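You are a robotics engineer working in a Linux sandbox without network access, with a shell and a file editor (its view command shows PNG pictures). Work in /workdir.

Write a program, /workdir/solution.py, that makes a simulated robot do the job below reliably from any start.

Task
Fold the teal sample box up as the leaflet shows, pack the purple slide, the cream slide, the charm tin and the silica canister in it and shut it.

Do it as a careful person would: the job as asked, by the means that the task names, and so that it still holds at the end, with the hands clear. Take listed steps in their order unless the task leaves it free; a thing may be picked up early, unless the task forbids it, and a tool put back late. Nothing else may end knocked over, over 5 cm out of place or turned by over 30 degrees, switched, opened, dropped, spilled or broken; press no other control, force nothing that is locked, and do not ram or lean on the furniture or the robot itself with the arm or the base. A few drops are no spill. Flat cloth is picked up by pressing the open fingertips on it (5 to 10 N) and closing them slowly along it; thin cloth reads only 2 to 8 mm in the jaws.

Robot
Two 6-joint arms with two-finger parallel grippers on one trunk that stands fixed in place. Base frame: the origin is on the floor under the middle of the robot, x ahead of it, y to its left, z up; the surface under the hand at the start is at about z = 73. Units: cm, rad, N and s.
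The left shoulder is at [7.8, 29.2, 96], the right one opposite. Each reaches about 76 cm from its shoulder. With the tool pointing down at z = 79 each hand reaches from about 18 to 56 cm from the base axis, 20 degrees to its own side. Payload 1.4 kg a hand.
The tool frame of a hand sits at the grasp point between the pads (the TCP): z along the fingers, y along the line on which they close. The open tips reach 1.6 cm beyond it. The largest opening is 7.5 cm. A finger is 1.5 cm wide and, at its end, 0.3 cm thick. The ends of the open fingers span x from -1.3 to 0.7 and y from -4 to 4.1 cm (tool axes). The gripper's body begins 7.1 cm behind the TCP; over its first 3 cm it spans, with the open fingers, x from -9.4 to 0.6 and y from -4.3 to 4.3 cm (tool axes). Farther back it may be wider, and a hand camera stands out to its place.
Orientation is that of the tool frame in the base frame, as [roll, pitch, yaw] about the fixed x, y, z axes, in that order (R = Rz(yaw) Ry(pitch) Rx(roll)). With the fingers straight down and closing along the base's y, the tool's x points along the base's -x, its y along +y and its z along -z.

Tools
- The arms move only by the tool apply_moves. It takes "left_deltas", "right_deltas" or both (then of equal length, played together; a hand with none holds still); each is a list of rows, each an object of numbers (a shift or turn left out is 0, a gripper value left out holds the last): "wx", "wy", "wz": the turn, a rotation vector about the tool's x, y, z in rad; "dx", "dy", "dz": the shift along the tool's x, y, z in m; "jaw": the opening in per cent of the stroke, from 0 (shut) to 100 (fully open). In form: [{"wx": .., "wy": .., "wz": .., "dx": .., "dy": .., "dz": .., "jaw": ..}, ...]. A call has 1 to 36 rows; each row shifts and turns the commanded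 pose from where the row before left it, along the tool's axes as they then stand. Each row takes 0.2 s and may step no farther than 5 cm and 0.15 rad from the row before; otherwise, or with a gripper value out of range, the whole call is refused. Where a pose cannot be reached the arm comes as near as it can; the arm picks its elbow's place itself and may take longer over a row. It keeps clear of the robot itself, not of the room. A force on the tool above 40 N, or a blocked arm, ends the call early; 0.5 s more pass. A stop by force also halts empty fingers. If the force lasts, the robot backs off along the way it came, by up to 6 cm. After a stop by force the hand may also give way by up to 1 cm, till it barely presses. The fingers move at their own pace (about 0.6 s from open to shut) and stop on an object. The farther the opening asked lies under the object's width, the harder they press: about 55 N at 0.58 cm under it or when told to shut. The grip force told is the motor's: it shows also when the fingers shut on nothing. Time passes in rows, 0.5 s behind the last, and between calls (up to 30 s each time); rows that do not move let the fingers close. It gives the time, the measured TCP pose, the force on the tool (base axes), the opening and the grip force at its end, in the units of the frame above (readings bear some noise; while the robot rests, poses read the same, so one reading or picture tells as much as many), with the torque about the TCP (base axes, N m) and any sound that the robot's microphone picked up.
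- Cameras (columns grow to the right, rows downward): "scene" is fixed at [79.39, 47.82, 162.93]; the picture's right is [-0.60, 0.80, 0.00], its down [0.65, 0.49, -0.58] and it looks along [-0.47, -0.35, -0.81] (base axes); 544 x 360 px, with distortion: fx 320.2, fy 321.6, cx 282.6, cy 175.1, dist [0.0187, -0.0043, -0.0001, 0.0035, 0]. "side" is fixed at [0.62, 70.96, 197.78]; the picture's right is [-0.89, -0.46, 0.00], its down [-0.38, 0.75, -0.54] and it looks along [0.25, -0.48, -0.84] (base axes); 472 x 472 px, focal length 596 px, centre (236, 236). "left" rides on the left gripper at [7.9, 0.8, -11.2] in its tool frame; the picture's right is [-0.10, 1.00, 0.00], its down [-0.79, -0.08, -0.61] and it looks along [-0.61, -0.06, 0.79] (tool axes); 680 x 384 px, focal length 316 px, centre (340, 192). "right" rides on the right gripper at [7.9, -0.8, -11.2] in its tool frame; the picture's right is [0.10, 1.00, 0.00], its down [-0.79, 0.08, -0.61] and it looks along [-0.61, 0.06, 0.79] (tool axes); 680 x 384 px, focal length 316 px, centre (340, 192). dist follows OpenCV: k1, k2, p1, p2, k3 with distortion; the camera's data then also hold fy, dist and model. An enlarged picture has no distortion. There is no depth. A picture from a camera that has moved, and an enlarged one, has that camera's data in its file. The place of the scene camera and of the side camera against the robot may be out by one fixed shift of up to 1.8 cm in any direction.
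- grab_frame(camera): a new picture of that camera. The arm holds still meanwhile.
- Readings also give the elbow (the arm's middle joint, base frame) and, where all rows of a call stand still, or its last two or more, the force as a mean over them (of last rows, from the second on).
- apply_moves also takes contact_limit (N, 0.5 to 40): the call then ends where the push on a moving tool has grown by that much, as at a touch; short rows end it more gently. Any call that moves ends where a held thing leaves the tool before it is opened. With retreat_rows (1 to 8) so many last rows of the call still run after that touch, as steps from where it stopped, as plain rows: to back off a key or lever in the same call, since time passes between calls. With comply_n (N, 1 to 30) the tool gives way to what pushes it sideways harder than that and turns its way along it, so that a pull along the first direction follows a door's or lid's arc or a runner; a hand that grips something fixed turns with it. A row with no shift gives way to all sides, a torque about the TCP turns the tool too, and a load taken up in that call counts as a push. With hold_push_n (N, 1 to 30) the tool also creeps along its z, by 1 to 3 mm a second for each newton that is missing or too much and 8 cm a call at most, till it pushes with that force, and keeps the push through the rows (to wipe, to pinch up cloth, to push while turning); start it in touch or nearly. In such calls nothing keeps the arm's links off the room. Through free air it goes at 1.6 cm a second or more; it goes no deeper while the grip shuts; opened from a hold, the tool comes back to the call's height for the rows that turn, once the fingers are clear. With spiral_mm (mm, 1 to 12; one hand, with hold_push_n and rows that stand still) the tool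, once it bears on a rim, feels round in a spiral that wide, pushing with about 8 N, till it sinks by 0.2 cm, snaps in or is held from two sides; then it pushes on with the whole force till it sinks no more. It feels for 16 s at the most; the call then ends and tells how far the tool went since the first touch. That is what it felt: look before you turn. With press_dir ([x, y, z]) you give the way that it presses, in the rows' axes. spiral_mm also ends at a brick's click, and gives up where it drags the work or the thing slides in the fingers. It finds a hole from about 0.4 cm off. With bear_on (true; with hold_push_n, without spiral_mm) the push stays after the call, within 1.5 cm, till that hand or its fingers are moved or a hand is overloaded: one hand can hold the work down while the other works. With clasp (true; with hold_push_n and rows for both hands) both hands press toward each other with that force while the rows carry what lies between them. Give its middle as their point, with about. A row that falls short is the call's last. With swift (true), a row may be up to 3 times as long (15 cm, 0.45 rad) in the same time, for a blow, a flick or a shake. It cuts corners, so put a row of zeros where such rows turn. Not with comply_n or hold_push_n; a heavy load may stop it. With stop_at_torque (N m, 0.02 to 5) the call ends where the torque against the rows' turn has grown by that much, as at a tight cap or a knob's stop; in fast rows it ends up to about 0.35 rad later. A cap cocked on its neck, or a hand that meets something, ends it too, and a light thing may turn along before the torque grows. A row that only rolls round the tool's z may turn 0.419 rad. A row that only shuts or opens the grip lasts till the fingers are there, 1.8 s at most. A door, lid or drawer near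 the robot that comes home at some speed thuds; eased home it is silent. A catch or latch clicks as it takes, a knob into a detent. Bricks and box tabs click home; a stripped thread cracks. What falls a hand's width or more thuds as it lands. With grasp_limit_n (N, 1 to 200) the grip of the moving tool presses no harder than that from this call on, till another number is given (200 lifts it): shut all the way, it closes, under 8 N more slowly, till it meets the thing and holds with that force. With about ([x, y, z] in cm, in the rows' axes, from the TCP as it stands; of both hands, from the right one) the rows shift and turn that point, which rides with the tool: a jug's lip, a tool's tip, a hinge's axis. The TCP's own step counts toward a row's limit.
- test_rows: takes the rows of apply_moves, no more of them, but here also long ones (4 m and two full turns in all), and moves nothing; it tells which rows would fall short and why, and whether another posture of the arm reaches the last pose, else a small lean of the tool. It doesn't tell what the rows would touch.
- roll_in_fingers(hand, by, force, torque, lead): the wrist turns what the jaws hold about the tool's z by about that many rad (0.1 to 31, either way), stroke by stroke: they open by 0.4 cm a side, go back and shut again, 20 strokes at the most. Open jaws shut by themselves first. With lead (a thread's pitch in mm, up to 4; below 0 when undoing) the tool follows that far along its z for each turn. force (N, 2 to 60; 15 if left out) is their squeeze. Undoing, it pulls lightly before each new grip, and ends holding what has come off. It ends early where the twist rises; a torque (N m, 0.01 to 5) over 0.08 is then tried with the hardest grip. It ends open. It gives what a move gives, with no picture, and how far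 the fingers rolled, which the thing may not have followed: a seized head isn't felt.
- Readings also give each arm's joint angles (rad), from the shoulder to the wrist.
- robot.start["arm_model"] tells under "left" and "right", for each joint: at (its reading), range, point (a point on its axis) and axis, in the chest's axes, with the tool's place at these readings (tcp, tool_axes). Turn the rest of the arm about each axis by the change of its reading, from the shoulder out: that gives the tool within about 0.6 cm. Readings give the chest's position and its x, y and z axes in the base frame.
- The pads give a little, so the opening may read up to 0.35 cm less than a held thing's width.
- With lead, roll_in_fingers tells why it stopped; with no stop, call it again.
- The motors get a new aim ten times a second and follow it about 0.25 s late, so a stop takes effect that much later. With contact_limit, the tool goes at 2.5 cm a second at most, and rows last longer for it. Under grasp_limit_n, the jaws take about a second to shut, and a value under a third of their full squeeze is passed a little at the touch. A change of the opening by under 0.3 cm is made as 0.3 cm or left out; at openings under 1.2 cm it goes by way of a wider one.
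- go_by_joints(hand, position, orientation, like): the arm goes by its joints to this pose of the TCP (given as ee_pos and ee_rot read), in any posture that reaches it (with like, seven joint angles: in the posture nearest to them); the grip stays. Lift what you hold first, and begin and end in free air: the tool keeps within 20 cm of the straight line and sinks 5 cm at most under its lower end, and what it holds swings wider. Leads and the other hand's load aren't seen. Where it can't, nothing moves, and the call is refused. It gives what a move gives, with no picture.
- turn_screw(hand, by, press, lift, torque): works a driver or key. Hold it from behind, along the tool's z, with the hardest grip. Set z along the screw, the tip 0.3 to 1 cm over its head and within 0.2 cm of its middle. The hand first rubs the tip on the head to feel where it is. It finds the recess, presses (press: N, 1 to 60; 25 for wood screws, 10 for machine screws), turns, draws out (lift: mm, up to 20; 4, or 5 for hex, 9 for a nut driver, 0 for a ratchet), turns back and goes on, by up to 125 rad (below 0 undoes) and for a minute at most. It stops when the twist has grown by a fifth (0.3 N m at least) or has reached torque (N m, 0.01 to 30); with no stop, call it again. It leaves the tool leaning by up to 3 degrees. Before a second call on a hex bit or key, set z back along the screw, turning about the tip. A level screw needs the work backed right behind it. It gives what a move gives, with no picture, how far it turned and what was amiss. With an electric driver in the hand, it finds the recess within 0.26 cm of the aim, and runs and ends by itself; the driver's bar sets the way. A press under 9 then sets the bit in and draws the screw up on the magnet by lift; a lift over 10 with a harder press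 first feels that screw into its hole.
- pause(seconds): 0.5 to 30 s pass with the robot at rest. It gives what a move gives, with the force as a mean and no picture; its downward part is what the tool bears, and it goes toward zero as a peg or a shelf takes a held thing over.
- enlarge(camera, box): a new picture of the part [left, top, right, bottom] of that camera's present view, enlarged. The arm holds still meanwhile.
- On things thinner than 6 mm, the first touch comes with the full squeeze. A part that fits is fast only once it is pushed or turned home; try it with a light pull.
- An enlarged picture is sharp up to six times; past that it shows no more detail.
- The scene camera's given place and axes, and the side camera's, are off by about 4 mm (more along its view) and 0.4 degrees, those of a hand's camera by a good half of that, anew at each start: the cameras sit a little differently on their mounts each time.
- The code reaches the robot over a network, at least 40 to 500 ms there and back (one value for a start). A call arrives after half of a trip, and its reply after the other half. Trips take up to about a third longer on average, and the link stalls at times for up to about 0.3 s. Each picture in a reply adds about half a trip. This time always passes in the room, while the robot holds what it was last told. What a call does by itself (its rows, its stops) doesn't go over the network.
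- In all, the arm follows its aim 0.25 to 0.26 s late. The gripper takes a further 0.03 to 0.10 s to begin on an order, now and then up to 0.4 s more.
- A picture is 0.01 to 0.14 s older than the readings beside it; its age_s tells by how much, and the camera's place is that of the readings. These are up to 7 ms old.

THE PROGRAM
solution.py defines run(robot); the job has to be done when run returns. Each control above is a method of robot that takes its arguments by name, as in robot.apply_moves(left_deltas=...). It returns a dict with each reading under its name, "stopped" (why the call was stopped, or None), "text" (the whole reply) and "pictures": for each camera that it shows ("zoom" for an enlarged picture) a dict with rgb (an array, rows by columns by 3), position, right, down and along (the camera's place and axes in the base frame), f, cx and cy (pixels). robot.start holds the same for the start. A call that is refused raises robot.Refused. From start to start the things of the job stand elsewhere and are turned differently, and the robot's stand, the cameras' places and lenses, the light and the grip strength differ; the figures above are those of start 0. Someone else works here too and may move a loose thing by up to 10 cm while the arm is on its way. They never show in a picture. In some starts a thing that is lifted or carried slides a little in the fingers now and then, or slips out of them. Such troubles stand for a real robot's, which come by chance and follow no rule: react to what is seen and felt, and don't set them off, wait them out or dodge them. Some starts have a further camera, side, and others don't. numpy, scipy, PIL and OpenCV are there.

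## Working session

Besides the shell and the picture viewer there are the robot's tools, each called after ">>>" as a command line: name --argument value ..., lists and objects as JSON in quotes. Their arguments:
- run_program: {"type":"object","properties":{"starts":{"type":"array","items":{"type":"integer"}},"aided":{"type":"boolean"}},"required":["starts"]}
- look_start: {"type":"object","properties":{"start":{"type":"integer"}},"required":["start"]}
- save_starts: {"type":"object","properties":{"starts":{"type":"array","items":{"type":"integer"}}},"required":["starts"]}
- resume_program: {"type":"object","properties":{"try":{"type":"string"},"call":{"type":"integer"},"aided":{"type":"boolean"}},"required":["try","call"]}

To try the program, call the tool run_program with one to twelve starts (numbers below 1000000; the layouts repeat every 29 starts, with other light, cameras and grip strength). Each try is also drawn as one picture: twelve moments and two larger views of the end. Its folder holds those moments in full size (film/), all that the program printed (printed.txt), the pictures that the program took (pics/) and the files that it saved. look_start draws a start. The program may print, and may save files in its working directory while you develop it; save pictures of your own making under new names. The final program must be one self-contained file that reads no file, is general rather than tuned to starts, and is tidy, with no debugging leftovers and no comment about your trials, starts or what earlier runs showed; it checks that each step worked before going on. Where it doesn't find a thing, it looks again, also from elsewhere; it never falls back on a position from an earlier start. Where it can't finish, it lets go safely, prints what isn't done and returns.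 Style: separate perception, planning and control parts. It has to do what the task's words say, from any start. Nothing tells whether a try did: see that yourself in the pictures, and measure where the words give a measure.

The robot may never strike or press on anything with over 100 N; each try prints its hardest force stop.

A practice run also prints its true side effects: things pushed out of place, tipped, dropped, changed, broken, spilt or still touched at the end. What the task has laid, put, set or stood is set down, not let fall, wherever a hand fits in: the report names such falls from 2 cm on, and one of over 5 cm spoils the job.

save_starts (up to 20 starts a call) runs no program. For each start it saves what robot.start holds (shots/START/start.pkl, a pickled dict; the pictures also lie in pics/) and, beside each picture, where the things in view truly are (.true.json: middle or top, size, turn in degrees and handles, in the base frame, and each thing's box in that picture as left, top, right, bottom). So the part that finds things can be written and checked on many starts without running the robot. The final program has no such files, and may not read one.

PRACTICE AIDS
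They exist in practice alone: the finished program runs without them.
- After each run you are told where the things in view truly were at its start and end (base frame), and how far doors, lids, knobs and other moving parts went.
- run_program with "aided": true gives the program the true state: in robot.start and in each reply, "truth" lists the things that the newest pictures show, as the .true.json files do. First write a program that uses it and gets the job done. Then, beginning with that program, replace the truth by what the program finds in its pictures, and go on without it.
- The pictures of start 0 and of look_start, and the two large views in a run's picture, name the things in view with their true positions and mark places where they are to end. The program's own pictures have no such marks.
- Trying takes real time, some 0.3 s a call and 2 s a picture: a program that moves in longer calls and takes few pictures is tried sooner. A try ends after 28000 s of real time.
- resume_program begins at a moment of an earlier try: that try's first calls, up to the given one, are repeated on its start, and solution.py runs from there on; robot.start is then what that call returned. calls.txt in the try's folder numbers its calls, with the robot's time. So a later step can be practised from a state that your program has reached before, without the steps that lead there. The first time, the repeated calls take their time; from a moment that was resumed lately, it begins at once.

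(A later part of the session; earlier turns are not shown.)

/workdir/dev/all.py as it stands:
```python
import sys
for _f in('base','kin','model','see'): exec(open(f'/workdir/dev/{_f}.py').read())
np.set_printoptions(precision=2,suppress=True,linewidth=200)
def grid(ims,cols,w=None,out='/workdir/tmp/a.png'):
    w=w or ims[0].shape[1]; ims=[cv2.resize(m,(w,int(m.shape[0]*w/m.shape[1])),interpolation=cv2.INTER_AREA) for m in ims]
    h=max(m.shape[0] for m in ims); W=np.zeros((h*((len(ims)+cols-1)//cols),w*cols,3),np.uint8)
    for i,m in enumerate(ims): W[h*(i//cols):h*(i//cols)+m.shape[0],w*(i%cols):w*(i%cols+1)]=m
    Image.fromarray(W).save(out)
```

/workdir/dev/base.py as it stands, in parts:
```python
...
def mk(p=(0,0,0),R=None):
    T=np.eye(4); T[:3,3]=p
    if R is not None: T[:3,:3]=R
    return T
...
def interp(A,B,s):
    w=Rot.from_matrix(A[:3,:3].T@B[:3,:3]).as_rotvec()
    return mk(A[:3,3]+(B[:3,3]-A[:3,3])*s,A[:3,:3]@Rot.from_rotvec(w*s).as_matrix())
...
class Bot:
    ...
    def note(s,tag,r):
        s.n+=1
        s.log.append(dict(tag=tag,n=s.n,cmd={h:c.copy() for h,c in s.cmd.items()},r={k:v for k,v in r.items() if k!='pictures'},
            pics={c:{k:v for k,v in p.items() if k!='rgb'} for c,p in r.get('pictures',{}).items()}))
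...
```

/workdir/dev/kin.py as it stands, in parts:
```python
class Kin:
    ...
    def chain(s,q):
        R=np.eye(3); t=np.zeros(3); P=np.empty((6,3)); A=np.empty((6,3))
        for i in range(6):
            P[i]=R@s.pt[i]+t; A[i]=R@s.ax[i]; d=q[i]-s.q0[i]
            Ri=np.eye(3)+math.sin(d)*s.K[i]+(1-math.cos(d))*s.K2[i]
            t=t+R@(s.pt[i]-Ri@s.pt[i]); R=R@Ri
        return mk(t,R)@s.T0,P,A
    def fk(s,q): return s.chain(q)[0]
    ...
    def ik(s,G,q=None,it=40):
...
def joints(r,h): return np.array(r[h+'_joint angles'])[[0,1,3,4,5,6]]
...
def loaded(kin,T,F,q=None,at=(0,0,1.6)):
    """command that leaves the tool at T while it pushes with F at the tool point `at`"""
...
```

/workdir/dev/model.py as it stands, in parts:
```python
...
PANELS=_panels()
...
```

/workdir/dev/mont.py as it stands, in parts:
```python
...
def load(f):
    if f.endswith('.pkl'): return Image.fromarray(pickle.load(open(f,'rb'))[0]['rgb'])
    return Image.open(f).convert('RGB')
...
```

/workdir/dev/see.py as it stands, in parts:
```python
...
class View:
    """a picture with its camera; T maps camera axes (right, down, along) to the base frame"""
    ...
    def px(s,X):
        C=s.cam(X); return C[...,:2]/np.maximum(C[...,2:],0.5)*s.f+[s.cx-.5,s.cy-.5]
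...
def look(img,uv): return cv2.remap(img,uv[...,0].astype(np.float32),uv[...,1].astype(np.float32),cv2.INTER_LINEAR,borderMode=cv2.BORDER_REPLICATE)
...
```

View /workdir/tmp/a.png

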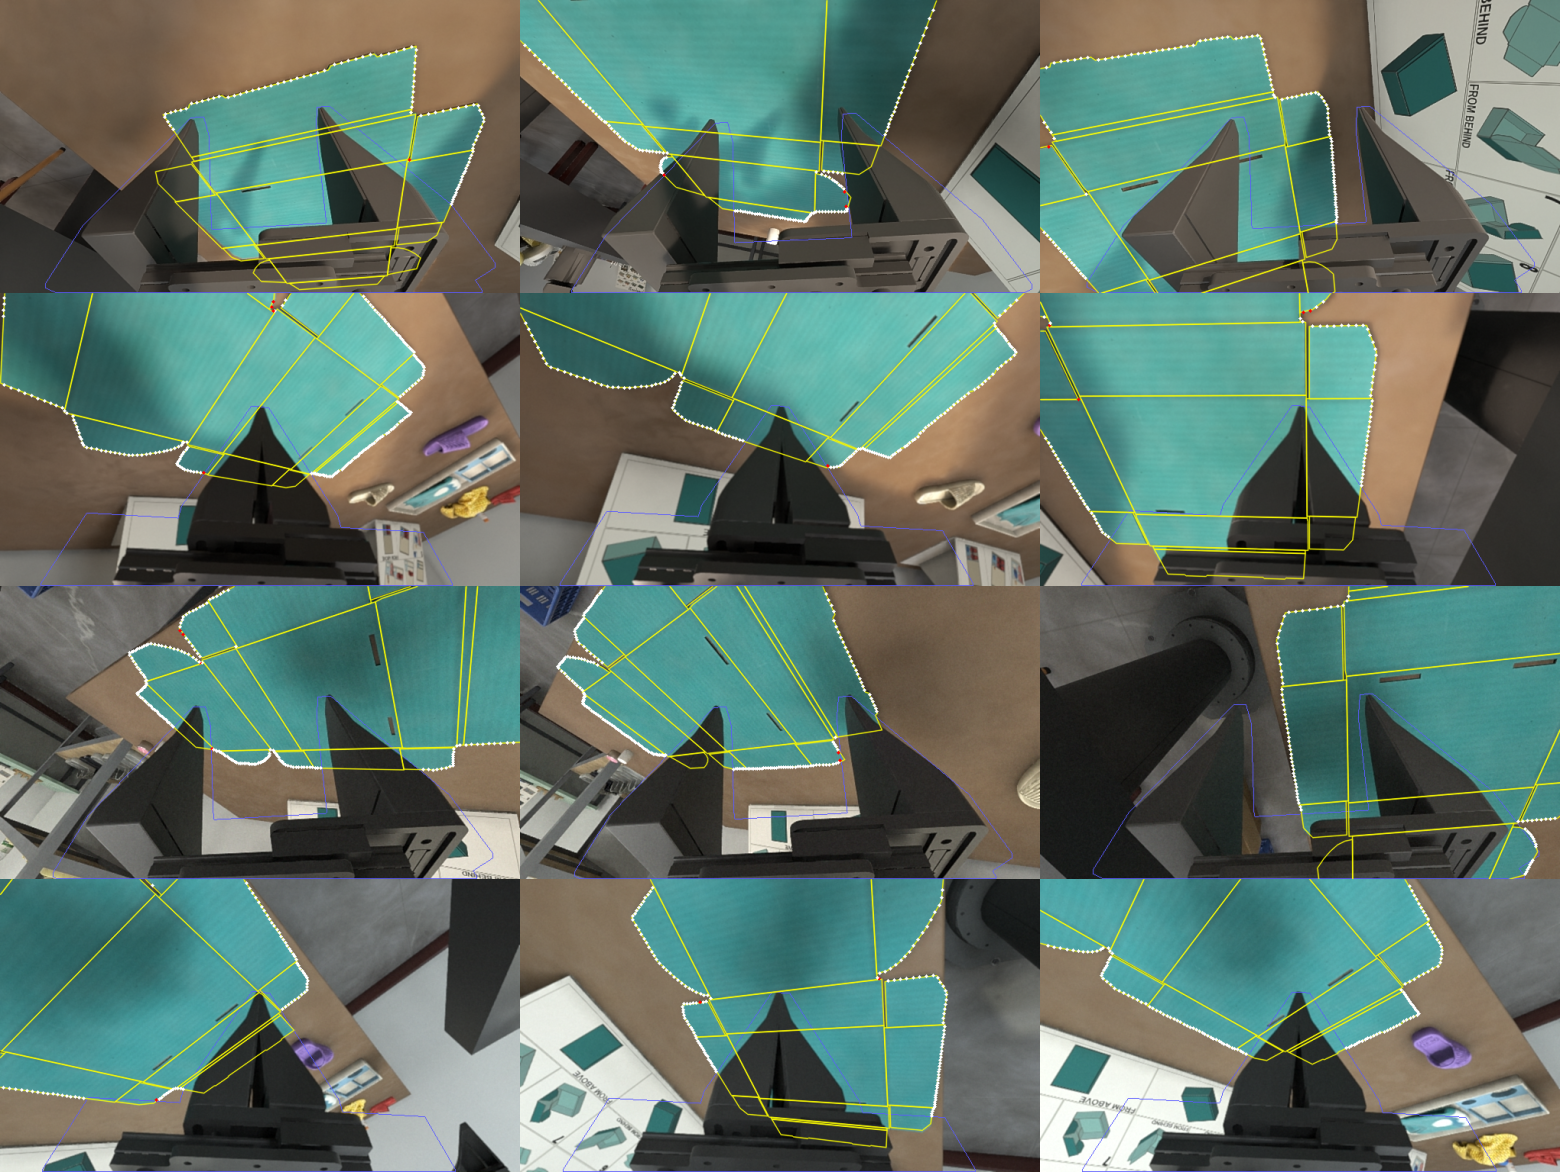

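```bash
cd /workdir; cat > tmp/c2.py <<'E'
exec(open('/workdir/dev/all.py').read())
from scipy.optimize import least_squares
out=pickle.load(open('tmp/cal.pkl','rb'))
def ex(x): return mk(x[:3],cv2.Rodrigues(np.radians(x[3:6]))[0])
for s in(4,27):
  st=pickle.load(open(f'shots/{s}/start.pkl','rb'))
  for h in('left','right'):
    K=Kin(st,h); D=[d for d in out[s] if d[0]==h and d[4]>0.93*d[5] and d[4]>60]
    allq=[d[1] for d in out[s] if d[0]==h]
    prev={id(d):(allq[i-1] if i else K.q0) for i,d in enumerate([d for d in out[s] if d[0]==h])}
    def grav(q):
        T,P,A=K.chain(q); pts=[((P[1]+P[2])/2,1.5,1),((P[2]+P[3])/2,1.0,2),(P[4],0.5,3),(P[5],0.4,4),(xf(T,[-4.4,0,-9]),0.7,5)]
        return np.array([sum(m*9.8*np.cross(p-P[j],[0,0,-1])@A[j]/100 for p,m,k in pts if k>=j) for j in range(6)])
    G={id(d):grav(d[1]) for d in D}
    def res(x,use,raw=False):
        R=[]
        for d in D:
            _,q,M,Tt,_,_,cov,mount,_,Tc,_=d
            dq=np.radians(x[:6]+use[0]*x[12:18]*G[id(d)]+use[1]*x[18:24]*np.sign(q-prev[id(d)]))
            T=K.fk(q+dq)@np.linalg.inv(K.fk(q))@M@ex(x[6:12]*use[2])@ex(x[24:30]*use[3]*[1,1,1,0,0,0])
            C=T@mount
            e=np.r_[Tc[:3,3]-C[:3,3],Rot.from_matrix(Tc[:3,:3]@C[:3,:3].T).as_rotvec()]
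            R.append(np.r_[Tt[:3,3]-T[:3,3],np.degrees(e[3:])] if raw else np.linalg.solve(np.linalg.cholesky(cov+np.diag([.03**2]*3+[.001**2]*3)),e))
        return np.array(R) if raw else np.r_[np.ravel(R),x/5]
    for use in((0,0,0,0),(0,0,1,0),(1,0,1,0),(0,1,1,0),(1,1,1,0)):
        r=least_squares(res,np.zeros(30),args=(use,)); e=res(r.x,use,True)
        print(s,h,use,len(D),'chi',round(np.sqrt(2*r.cost/len(D)/6),2),'rms',np.sqrt((e**2).mean(0)),'dq',r.x[:6],'tool',r.x[6:12]*use[2],*(['g',r.x[12:18]] if use[0] else []),*(['b',r.x[18:24]] if use[1] else []))
E
python3 tmp/c2.py
```

```text
4 left (0, 0, 0, 0) 17 chi 6.45 rms [0.25 0.5  0.49 1.02 1.08 0.42] dq [-1.32  3.07 -4.25  4.95 -0.76  1.73] tool [0. 0. 0. 0. 0. 0.]
4 left (0, 0, 1, 0) 17 chi 6.11 rms [0.31 0.45 0.45 0.72 1.15 0.31] dq [-0.58  3.   -3.93  4.68  0.15 11.79] tool [ 0.04  1.09 -0.    0.93 -0.96  9.42]
4 left (1, 0, 1, 0) 17 chi 5.84 rms [0.28 0.45 0.4  0.62 0.95 0.35] dq [-0.65  0.42 -4.46  4.42  0.27  7.15] tool [-0.07  0.78  0.68  1.29 -0.88  4.78] g [0.   0.11 0.29 1.14 0.46 0.18]
4 left (0, 1, 1, 0) 17 chi 5.82 rms [0.31 0.35 0.51 0.82 1.15 0.27] dq [-0.84  3.59 -4.69  4.92 -0.03 10.2 ] tool [ 0.19  0.83 -0.17  0.67 -0.83  8.09] b [-0.3   0.1   0.2   0.05  0.11 -0.16]
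4 left (1, 1, 1, 0) 17 chi 5.46 rms [0.28 0.33 0.42 0.56 0.87 0.33] dq [-1.08  0.31 -6.44  4.82 -0.1   7.51] tool [-0.02  0.64  0.7   0.96 -0.68  5.57] g [ 0.    0.14  0.54  1.23  0.95 -0.26] b [-0.26  0.14  0.42  0.19 -0.   -0.18]
4 right (0, 0, 0, 0) 17 chi 1.84 rms [0.21 0.17 0.13 0.24 0.41 0.23] dq [ 0.82  1.07 -1.22  0.18  2.35 -1.38] tool [0. 0. 0. 0. 0. 0.]
4 right (0, 0, 1, 0) 17 chi 1.47 rms [0.2  0.14 0.12 0.22 0.38 0.19] dq [ 0.69  0.35 -0.31  0.    2.18 -0.63] tool [-0.32 -0.05  0.15  0.27 -0.01 -0.85]
4 right (1, 0, 1, 0) 17 chi 1.32 rms [0.18 0.16 0.13 0.19 0.37 0.19] dq [ 0.63 -0.76 -0.4   0.11  2.07 -1.14] tool [-0.36 -0.02  0.55  0.3   0.05 -0.39] g [-0.    0.04  0.04  0.73  0.83 -0.06]
4 right (0, 1, 1, 0) 17 chi 1.13 rms [0.16 0.12 0.11 0.21 0.34 0.18] dq [ 0.8   0.79 -0.76  0.08  2.29 -0.32] tool [-0.17 -0.04  0.04  0.19 -0.15 -1.06] b [-0.15 -0.04  0.   -0.03 -0.06 -0.05]
4 right (1, 1, 1, 0) 17 chi 1.04 rms [0.14 0.13 0.12 0.19 0.34 0.17] dq [ 0.74  0.02 -0.83  0.15  2.22 -0.61] tool [-0.21 -0.01  0.31  0.22 -0.11 -0.81] g [-0.    0.03  0.03  0.55  0.52  0.03] b [-0.14 -0.02  0.02 -0.   -0.05 -0.04]
27 left (0, 0, 0, 0) 18 chi 2.57 rms [0.2  0.2  0.16 0.3  0.32 0.16] dq [ 0.18  1.57 -1.49  0.9   0.72  1.94] tool [0. 0. 0. 0. 0. 0.]
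27 left (0, 0, 1, 0) 18 chi 1.75 rms [0.15 0.13 0.07 0.24 0.29 0.17] dq [-0.23  0.63 -0.73  1.06  0.39 -2.91] tool [-0.35 -0.39  0.44 -0.37  0.22 -4.46]
27 left (1, 0, 1, 0) 18 chi 1.31 rms [0.13 0.1  0.06 0.17 0.34 0.17] dq [-0.36  0.06 -1.01  0.93  0.47  0.87] tool [-0.37 -0.2   0.7  -0.25  0.21 -0.54] g [-0.    0.02  0.07  0.74 -0.3  -0.14]
27 left (0, 1, 1, 0) 18 chi 1.39 rms [0.14 0.08 0.09 0.22 0.24 0.13] dq [-0.24  0.99 -1.14  1.2   0.37 -0.75] tool [-0.26 -0.3   0.32 -0.38  0.08 -2.27] b [-0.19 -0.02 -0.01 -0.1  -0.11 -0.06]
27 left (1, 1, 1, 0) 18 chi 1.09 rms [0.11 0.08 0.06 0.17 0.32 0.14] dq [-0.35  0.78 -1.5   0.95  0.41  2.04] tool [-0.3  -0.16  0.45 -0.34  0.11  0.63] g [-0.   -0.    0.11  0.5  -0.55  0.05] b [-0.16 -0.02 -0.   -0.03 -0.14 -0.05]
27 right (0, 0, 0, 0) 19 chi 3.63 rms [0.21 0.35 0.25 0.48 0.35 0.3 ] dq [-0.75  1.96 -2.05  2.6  -0.24 -1.62] tool [0. 0. 0. 0. 0. 0.]
27 right (0, 0, 1, 0) 19 chi 2.7 rms [0.26 0.33 0.16 0.57 0.42 0.32] dq [-0.82  0.18 -0.92  2.9  -0.01 -2.06] tool [-0.45  0.    0.82 -0.18  0.2   0.42]
27 right (1, 0, 1, 0) 19 chi 2.25 rms [0.2  0.32 0.13 0.53 0.41 0.31] dq [-0.85  1.5  -3.44  2.74 -0.13 -0.15] tool [-0.39 -0.09  0.64  0.08  0.15 -1.54] g [ 0.   -0.08  0.39  0.58 -0.75  0.  ]
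27 right (0, 1, 1, 0) 19 chi 2.27 rms [0.2  0.31 0.14 0.54 0.33 0.26] dq [-0.79  1.14 -1.9   3.1  -0.12  1.23] tool [-0.21 -0.2   0.54 -0.02  0.09 -2.81] b [-0.19 -0.11  0.01 -0.15  0.03 -0.07]
27 right (1, 1, 1, 0) 19 chi 2.03 rms [0.17 0.31 0.14 0.5  0.36 0.24] dq [-0.86  2.31 -3.57  2.96 -0.22  0.45] tool [-0.21 -0.08  0.43  0.21  0.11 -2.1 ] g [ 0.   -0.09  0.28  0.36 -0.84 -0.  ] b [-0.19 -0.01 -0.01 -0.11 -0.02 -0.06]
```

```bash
cd /workdir
cat > tmp/m.py <<'E'
exec(open('/workdir/dev/all.py').read())
S=2.0
xs=np.arange(100,0,-1/S); ys=np.arange(72,-72,-1/S); Y,X=np.meshgrid(ys,xs); W=np.stack([X,Y,X*0+73.1],-1)
ims=[]
for s in range(29):
    acc=[]
    for ss in (s,s+29):
        if ss>39: continue
        st=pickle.load(open(f'shots/{ss}/start.pkl','rb'))
        for c in('scene','side'):
            v=View(st['pictures'][c]); uv=v.px(W); im=look(v.rgb,uv).astype(float)
            ok=(uv>0).all(-1)&(uv<[v.W,v.H]).all(-1)
            sat=(im.max(-1)-im.min(-1))/(im.max(-1)+20)
            acc.append((im,np.where(ok,cv2.GaussianBlur(sat,(0,0),2),-1)))
    k=np.argmax([a[1] for a in acc],0); im=np.choose(k[...,None],[a[0] for a in acc]).astype(np.uint8).copy()
    for x in(20,30,40,60): cv2.line(im,(0,int((100-x)*S)),(10 if x!=30 else 25,int((100-x)*S)),(255,255,0),1)
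    for y in(30,-30): cv2.circle(im,(int((72-y)*S),int(94*S)),3,(255,0,0),-1); cv2.circle(im,(int((72-y)*S),int(94*S)),int(53*S),(255,0,0),1)
    cv2.putText(im,str(s),(3,14),0,0.5,(255,255,0),2); ims.append(im)
grid(ims,6)
E
python3 tmp/m.py
```

```text
(no output)
```

View /workdir/tmp/a.png

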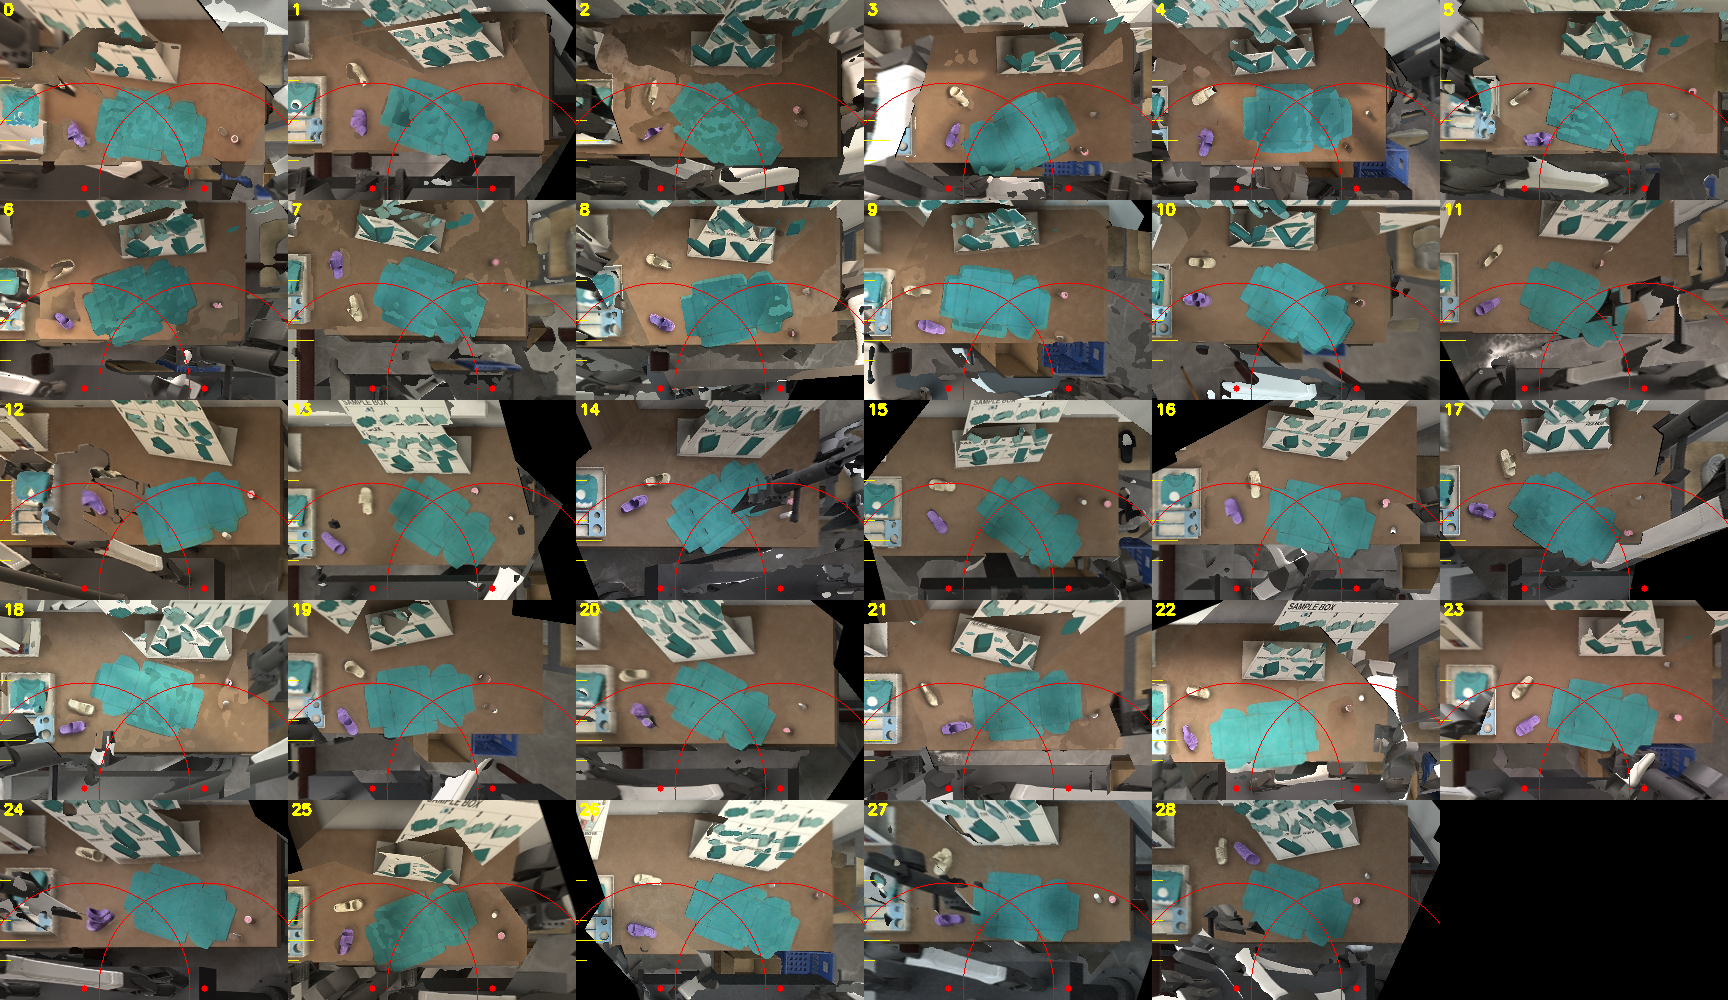

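```bash
cd /workdir; cat > tmp/f.py <<'E'
exec(open('/workdir/dev/all.py').read())
for s in(4,27):
  st=pickle.load(open(f'shots/{s}/start.pkl','rb')); log=pickle.load(open(f'runs/013_start{s}/log.pkl','rb'))
  for h in('left','right'):
    K=Kin(st,h); E=[];V=[];P=[]; last=pose(st,h)
    for l in log:
        r=l['r']
        if 'left_ee_pos' not in r or l['tag']!='go': continue
        C=l['cmd'][h]
        if np.abs(C-last).max()>1e-3 and 'out of' not in r['text']:
            q=joints(r,h); qc,_=K.ik(K.fk(q)@np.linalg.inv(pose(r,h))@C,q); qb,_=K.ik(interp(last,C,0.9),q); qa,_=K.ik(C,q)
            E.append(np.degrees(q-qc)); V.append(np.sign(qa-qb)); P.append(pose(r,h)[:3,3]-C[:3,3])
        last=C
    E=np.array(E);V=np.array(V); out=[]
    for j in range(6):
        A=np.c_[V[:,j],np.ones(len(V))]; c=np.linalg.lstsq(A,E[:,j],rcond=None)[0]; out.append([*c,np.std(A@c-E[:,j])])
    o=np.array(out).T; print(s,h,'lag',o[0],'bias',o[1],'res',o[2],'pos',np.mean(P,0),np.std(P,0))
print([k for k in log[3]['r'] if k!='truth'],log[3]['tag'],[k for k in log[2]['r'] if k!='truth'])
E
python3 tmp/f.py
```

```text
4 left lag [-0.09 -0.31 -0.09 -0.23 -0.2  -0.2 ] bias [ 0.04  0.04 -0.12  0.07  0.08 -0.08] res [0.12 0.16 0.28 0.26 0.09 0.14] pos [ 0.04 -0.02  0.09] [0.16 0.11 0.18]
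4 right lag [-0.1  -0.29 -0.18 -0.15 -0.18 -0.14] bias [ 0.12  0.1  -0.09  0.13  0.03  0.06] res [0.12 0.31 0.34 0.25 0.21 0.18] pos [-0.07  0.04  0.02] [0.11 0.09 0.19]
27 left lag [-0.07 -0.37 -0.14 -0.08 -0.23 -0.18] bias [-0.02  0.02  0.03  0.05  0.05  0.02] res [0.09 0.35 0.62 0.38 0.14 0.13] pos [0.   0.03 0.05] [0.09 0.11 0.18]
27 right lag [-0.12 -0.3  -0.25 -0.19 -0.2  -0.27] bias [ 0.07 -0.18  0.32 -0.07  0.06 -0.12] res [0.11 0.34 0.42 0.28 0.25 0.2 ] pos [-0.07 -0.04  0.02] [0.13 0.1  0.17]
['stopped', 'text', 'time_s', 'left_ee_pos', 'left_ee_rot', 'left_ft_force', 'left_mean force', 'left_wrist_torque', 'left_gripper_width', 'left_grasp_force', 'left_joint angles', 'left_elbow', 'right_ee_pos', 'right_ee_rot', 'right_ft_force', 'right_mean force', 'right_wrist_torque', 'right_gripper_width', 'right_grasp_force', 'right_joint angles', 'right_elbow', "left joints allow a turn about the tool's z of", 'chest position', 'chest axes'] go ['stopped', 'text', 'taken']
```

```bash
cd /workdir && ls -la . dev runs && cat mk.sh && cat dev/base.py
```

```text
.:
total 52
drwxr-xr-x  9 agent agent 4096 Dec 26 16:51 .
drwxr-xr-x 22 root  root  4096 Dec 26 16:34 ..
drwxr-xr-x  2 agent agent 4096 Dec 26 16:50 __pycache__
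drwxr-xr-x  2 agent agent 4096 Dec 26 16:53 dev
-rwxr-xr-x  1 agent agent   83 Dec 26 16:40 mk.sh
drwxr-xr-x  2 agent agent 4096 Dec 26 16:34 pics
drwxr-xr-x 14 agent agent 4096 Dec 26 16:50 runs
drwxr-xr-x 42 agent agent 4096 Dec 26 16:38 shots
-rw-r--r--  1 agent agent 7660 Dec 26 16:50 solution.py
drwxr-xr-x  3 agent agent 4096 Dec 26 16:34 start0
drwxr-xr-x  2 agent agent 4096 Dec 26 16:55 tmp

dev:
total 56
drwxr-xr-x 2 agent agent 4096 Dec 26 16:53 .
drwxr-xr-x 9 agent agent 4096 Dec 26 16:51 ..
-rw-r--r-- 1 agent agent  553 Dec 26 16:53 all.py
-rw-r--r-- 1 agent agent 4708 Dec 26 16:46 base.py
-rw-r--r-- 1 agent agent 1988 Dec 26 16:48 kin.py
-rw-r--r-- 1 agent agent 1993 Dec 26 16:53 model.py
-rw-r--r-- 1 agent agent  704 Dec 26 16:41 mont.py
-rw-r--r-- 1 agent agent 7344 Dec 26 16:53 see.py
-rw-r--r-- 1 agent agent 1965 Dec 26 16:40 x0.py
-rw-r--r-- 1 agent agent 1005 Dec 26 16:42 x1.py
-rw-r--r-- 1 agent agent 1893 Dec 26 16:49 x2.py
-rw-r--r-- 1 agent agent  964 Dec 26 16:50 x3.py

runs:
total 56
drwxr-xr-x 14 agent agent 4096 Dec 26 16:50 .
drwxr-xr-x  9 agent agent 4096 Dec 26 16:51 ..
drwxr-xr-x  4 agent agent 4096 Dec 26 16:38 003_start2
drwxr-xr-x  4 agent agent 4096 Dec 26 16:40 004_start4
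drwxr-xr-x  4 agent agent 4096 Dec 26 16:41 005_start4
drwxr-xr-x  4 agent agent 4096 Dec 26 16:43 006_start4
drwxr-xr-x  4 agent agent 4096 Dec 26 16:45 007_start4
drwxr-xr-x  4 agent agent 4096 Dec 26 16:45 008_start4
drwxr-xr-x  4 agent agent 4096 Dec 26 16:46 009_start4
drwxr-xr-x  4 agent agent 4096 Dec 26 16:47 010_start4
drwxr-xr-x  4 agent agent 4096 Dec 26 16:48 011_start4
drwxr-xr-x  4 agent agent 4096 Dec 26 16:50 012_start4
drwxr-xr-x  4 agent agent 4096 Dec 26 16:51 013_start27
drwxr-xr-x  4 agent agent 4096 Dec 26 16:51 013_start4
#!/bin/bash
cd /workdir; cat "$@" > solution.py; python3 -m py_compile solution.py
import numpy as np, pickle, math, cv2
from scipy.spatial.transform import Rotation as Rot
from PIL import Image
def pose(r,h):
    T=np.eye(4); T[:3,:3]=Rot.from_euler('xyz',r[h+'_ee_rot']).as_matrix(); T[:3,3]=r[h+'_ee_pos']; return T
def mk(p=(0,0,0),R=None):
    T=np.eye(4); T[:3,3]=p
    if R is not None: T[:3,:3]=R
    return T
def rv(axis,deg):
    a=np.array(axis,float); return Rot.from_rotvec(a/np.linalg.norm(a)*math.radians(deg)).as_matrix()
def unit(v):
    v=np.array(v,float); return v/np.linalg.norm(v)
def frame(z,x):
    z=unit(z); x=np.array(x,float); x=unit(x-z*(x@z)); return np.stack([x,np.cross(z,x),z],1)
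def interp(A,B,s):
    w=Rot.from_matrix(A[:3,:3].T@B[:3,:3]).as_rotvec()
    return mk(A[:3,3]+(B[:3,3]-A[:3,3])*s,A[:3,:3]@Rot.from_rotvec(w*s).as_matrix())
def nsteps(A,B,step,turn):
    w=Rot.from_matrix(A[:3,:3].T@B[:3,:3]).magnitude()
    return max(1,math.ceil(np.linalg.norm(B[:3,3]-A[:3,3])/step-1e-6),math.ceil(w/turn-1e-6))
def row(P,Q):
    D=np.linalg.inv(P)@Q; w=Rot.from_matrix(D[:3,:3]).as_rotvec(); d=D[:3,3]/100
    return {k:float(v) for k,v in zip(('dx','dy','dz','wx','wy','wz'),(*d,*w))}
DOWN=np.diag([-1.,1,-1])
class Bot:
    def __init__(s,robot):
        s.robot=robot; s.r=robot.start; s.cmd={h:pose(s.r,h) for h in('left','right')}; s.log=[]; s.n=0
    def note(s,tag,r):
        s.n+=1
        s.log.append(dict(tag=tag,n=s.n,cmd={h:c.copy() for h,c in s.cmd.items()},r={k:v for k,v in r.items() if k!='pictures'},
            pics={c:{k:v for k,v in p.items() if k!='rgb'} for c,p in r.get('pictures',{}).items()}))
    def save(s): pickle.dump(s.log,open('log.pkl','wb'))
    def go(s,left=None,right=None,step=3.0,turn=0.12,jaw=None,tag='go',still=0,**kw):
        goals={h:(g if isinstance(g,list) else [g]) for h,g in(('left',left),('right',right)) if g is not None}
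        paths={}
        for h,gs in goals.items():
            P=s.cmd[h]; out=[]
            for G in gs:
                n=nsteps(P,G,step,turn); out+=[interp(P,G,(i+1)/n) for i in range(n)]; P=G
            paths[h]=out+[P]*still
        n=max(len(p) for p in paths.values())
        for h in paths: paths[h]+=[paths[h][-1]]*(n-len(paths[h]))
        for a in range(0,n,36):
            args={}
            for h,p in paths.items():
                seq=[s.cmd[h]]+p[a:a+36]
                rows=[row(x,y) for x,y in zip(seq,seq[1:])]
                if jaw is not None and a==0: rows[0]['jaw']=float(jaw[h] if isinstance(jaw,dict) else jaw)
                args[h+'_deltas']=rows; s.cmd[h]=seq[-1]
            s.r=s.robot.apply_moves(**args,**kw); s.note(tag,s.r)
            if 'out of reach' in s.r['text']: print('!!',tag,[l for l in s.r['text'].split('\n') if 'out of reach' in l][0][:200])
            if s.r['stopped'] or 'out of reach' in s.r['text']:
                for h in paths: s.cmd[h]=pose(s.r,h)
                break
        return s.r
    def grab(s,cam,tag=''):
        r=s.robot.grab_frame(camera=cam); s.note('grab '+tag,r); p=r['pictures'][cam]
        if tag: pickle.dump((p,r.get('truth'),{k:v for k,v in s.r.items() if k!='pictures'}),open(f'{tag}.pkl','wb'))
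        return p
    def zoom(s,cam,box,tag=''):
        r=s.robot.enlarge(camera=cam,box=[int(v) for v in box]); s.note('zoom '+tag,r); p=r['pictures']['zoom']
        if tag: pickle.dump((p,r.get('truth'),{k:v for k,v in s.r.items() if k!='pictures'}),open(f'{tag}.pkl','wb'))
        return p
def project(p,X):
    X=np.atleast_2d(X)-p['position']; z=X@p['along']; x=X@p['right']/z; y=X@p['down']/z
    if 'dist' in p:
        k1,k2,p1,p2,k3=p['dist']; r2=x*x+y*y; k=1+k1*r2+k2*r2**2+k3*r2**3
        x,y=x*k+2*p1*x*y+p2*(r2+2*x*x),y*k+p1*(r2+2*y*y)+2*p2*x*y
    return np.stack([p['f']*x+p['cx'],p.get('fy',p['f'])*y+p['cy']],1)
def boxaround(p,X,rad):
    u,v=project(p,X)[0]; d=(np.array(X)-p['position'])@p['along']; h=rad*p['f']/d
    H,W=p['rgb'].shape[:2]; w=h*W/H
    return [max(0,u-w),max(0,v-h),min(W,u+w),min(H,v+h)]
def truth(r):
    return {t['name'].replace('teal sample box','').strip() or 'box':t for t in r.get('truth') or []}
def boxT(r):
    t=truth(r)['box']; return mk([t['centre'][0],t['centre'][1],73.0],rv([0,0,1],t['yaw']))
SH={'right side':'RS','left side':'LS','right front ear':'RFE','left front ear':'LFE','right back ear':'RBE','left back ear':'LBE','front wall':'FW','wall top':'WT','inner wall':'IW','back wall':'BW','lid':'LID','lid flap':'FLAP','right lid wing':'RW','left lid wing':'LW'}
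def angs(r):
    t=truth(r); b=t.get('box')
    return (f"box{b['centre']} {b['yaw']} t{b['tilt']} " if b else '')+' '.join(f"{SH[k]}={t[k]['now']:.0f}" for k in SH if k in t and (abs(t[k]['now'])>0.5))
def f1(v): return '['+' '.join(f'{x:.2f}' for x in v)+']'
```

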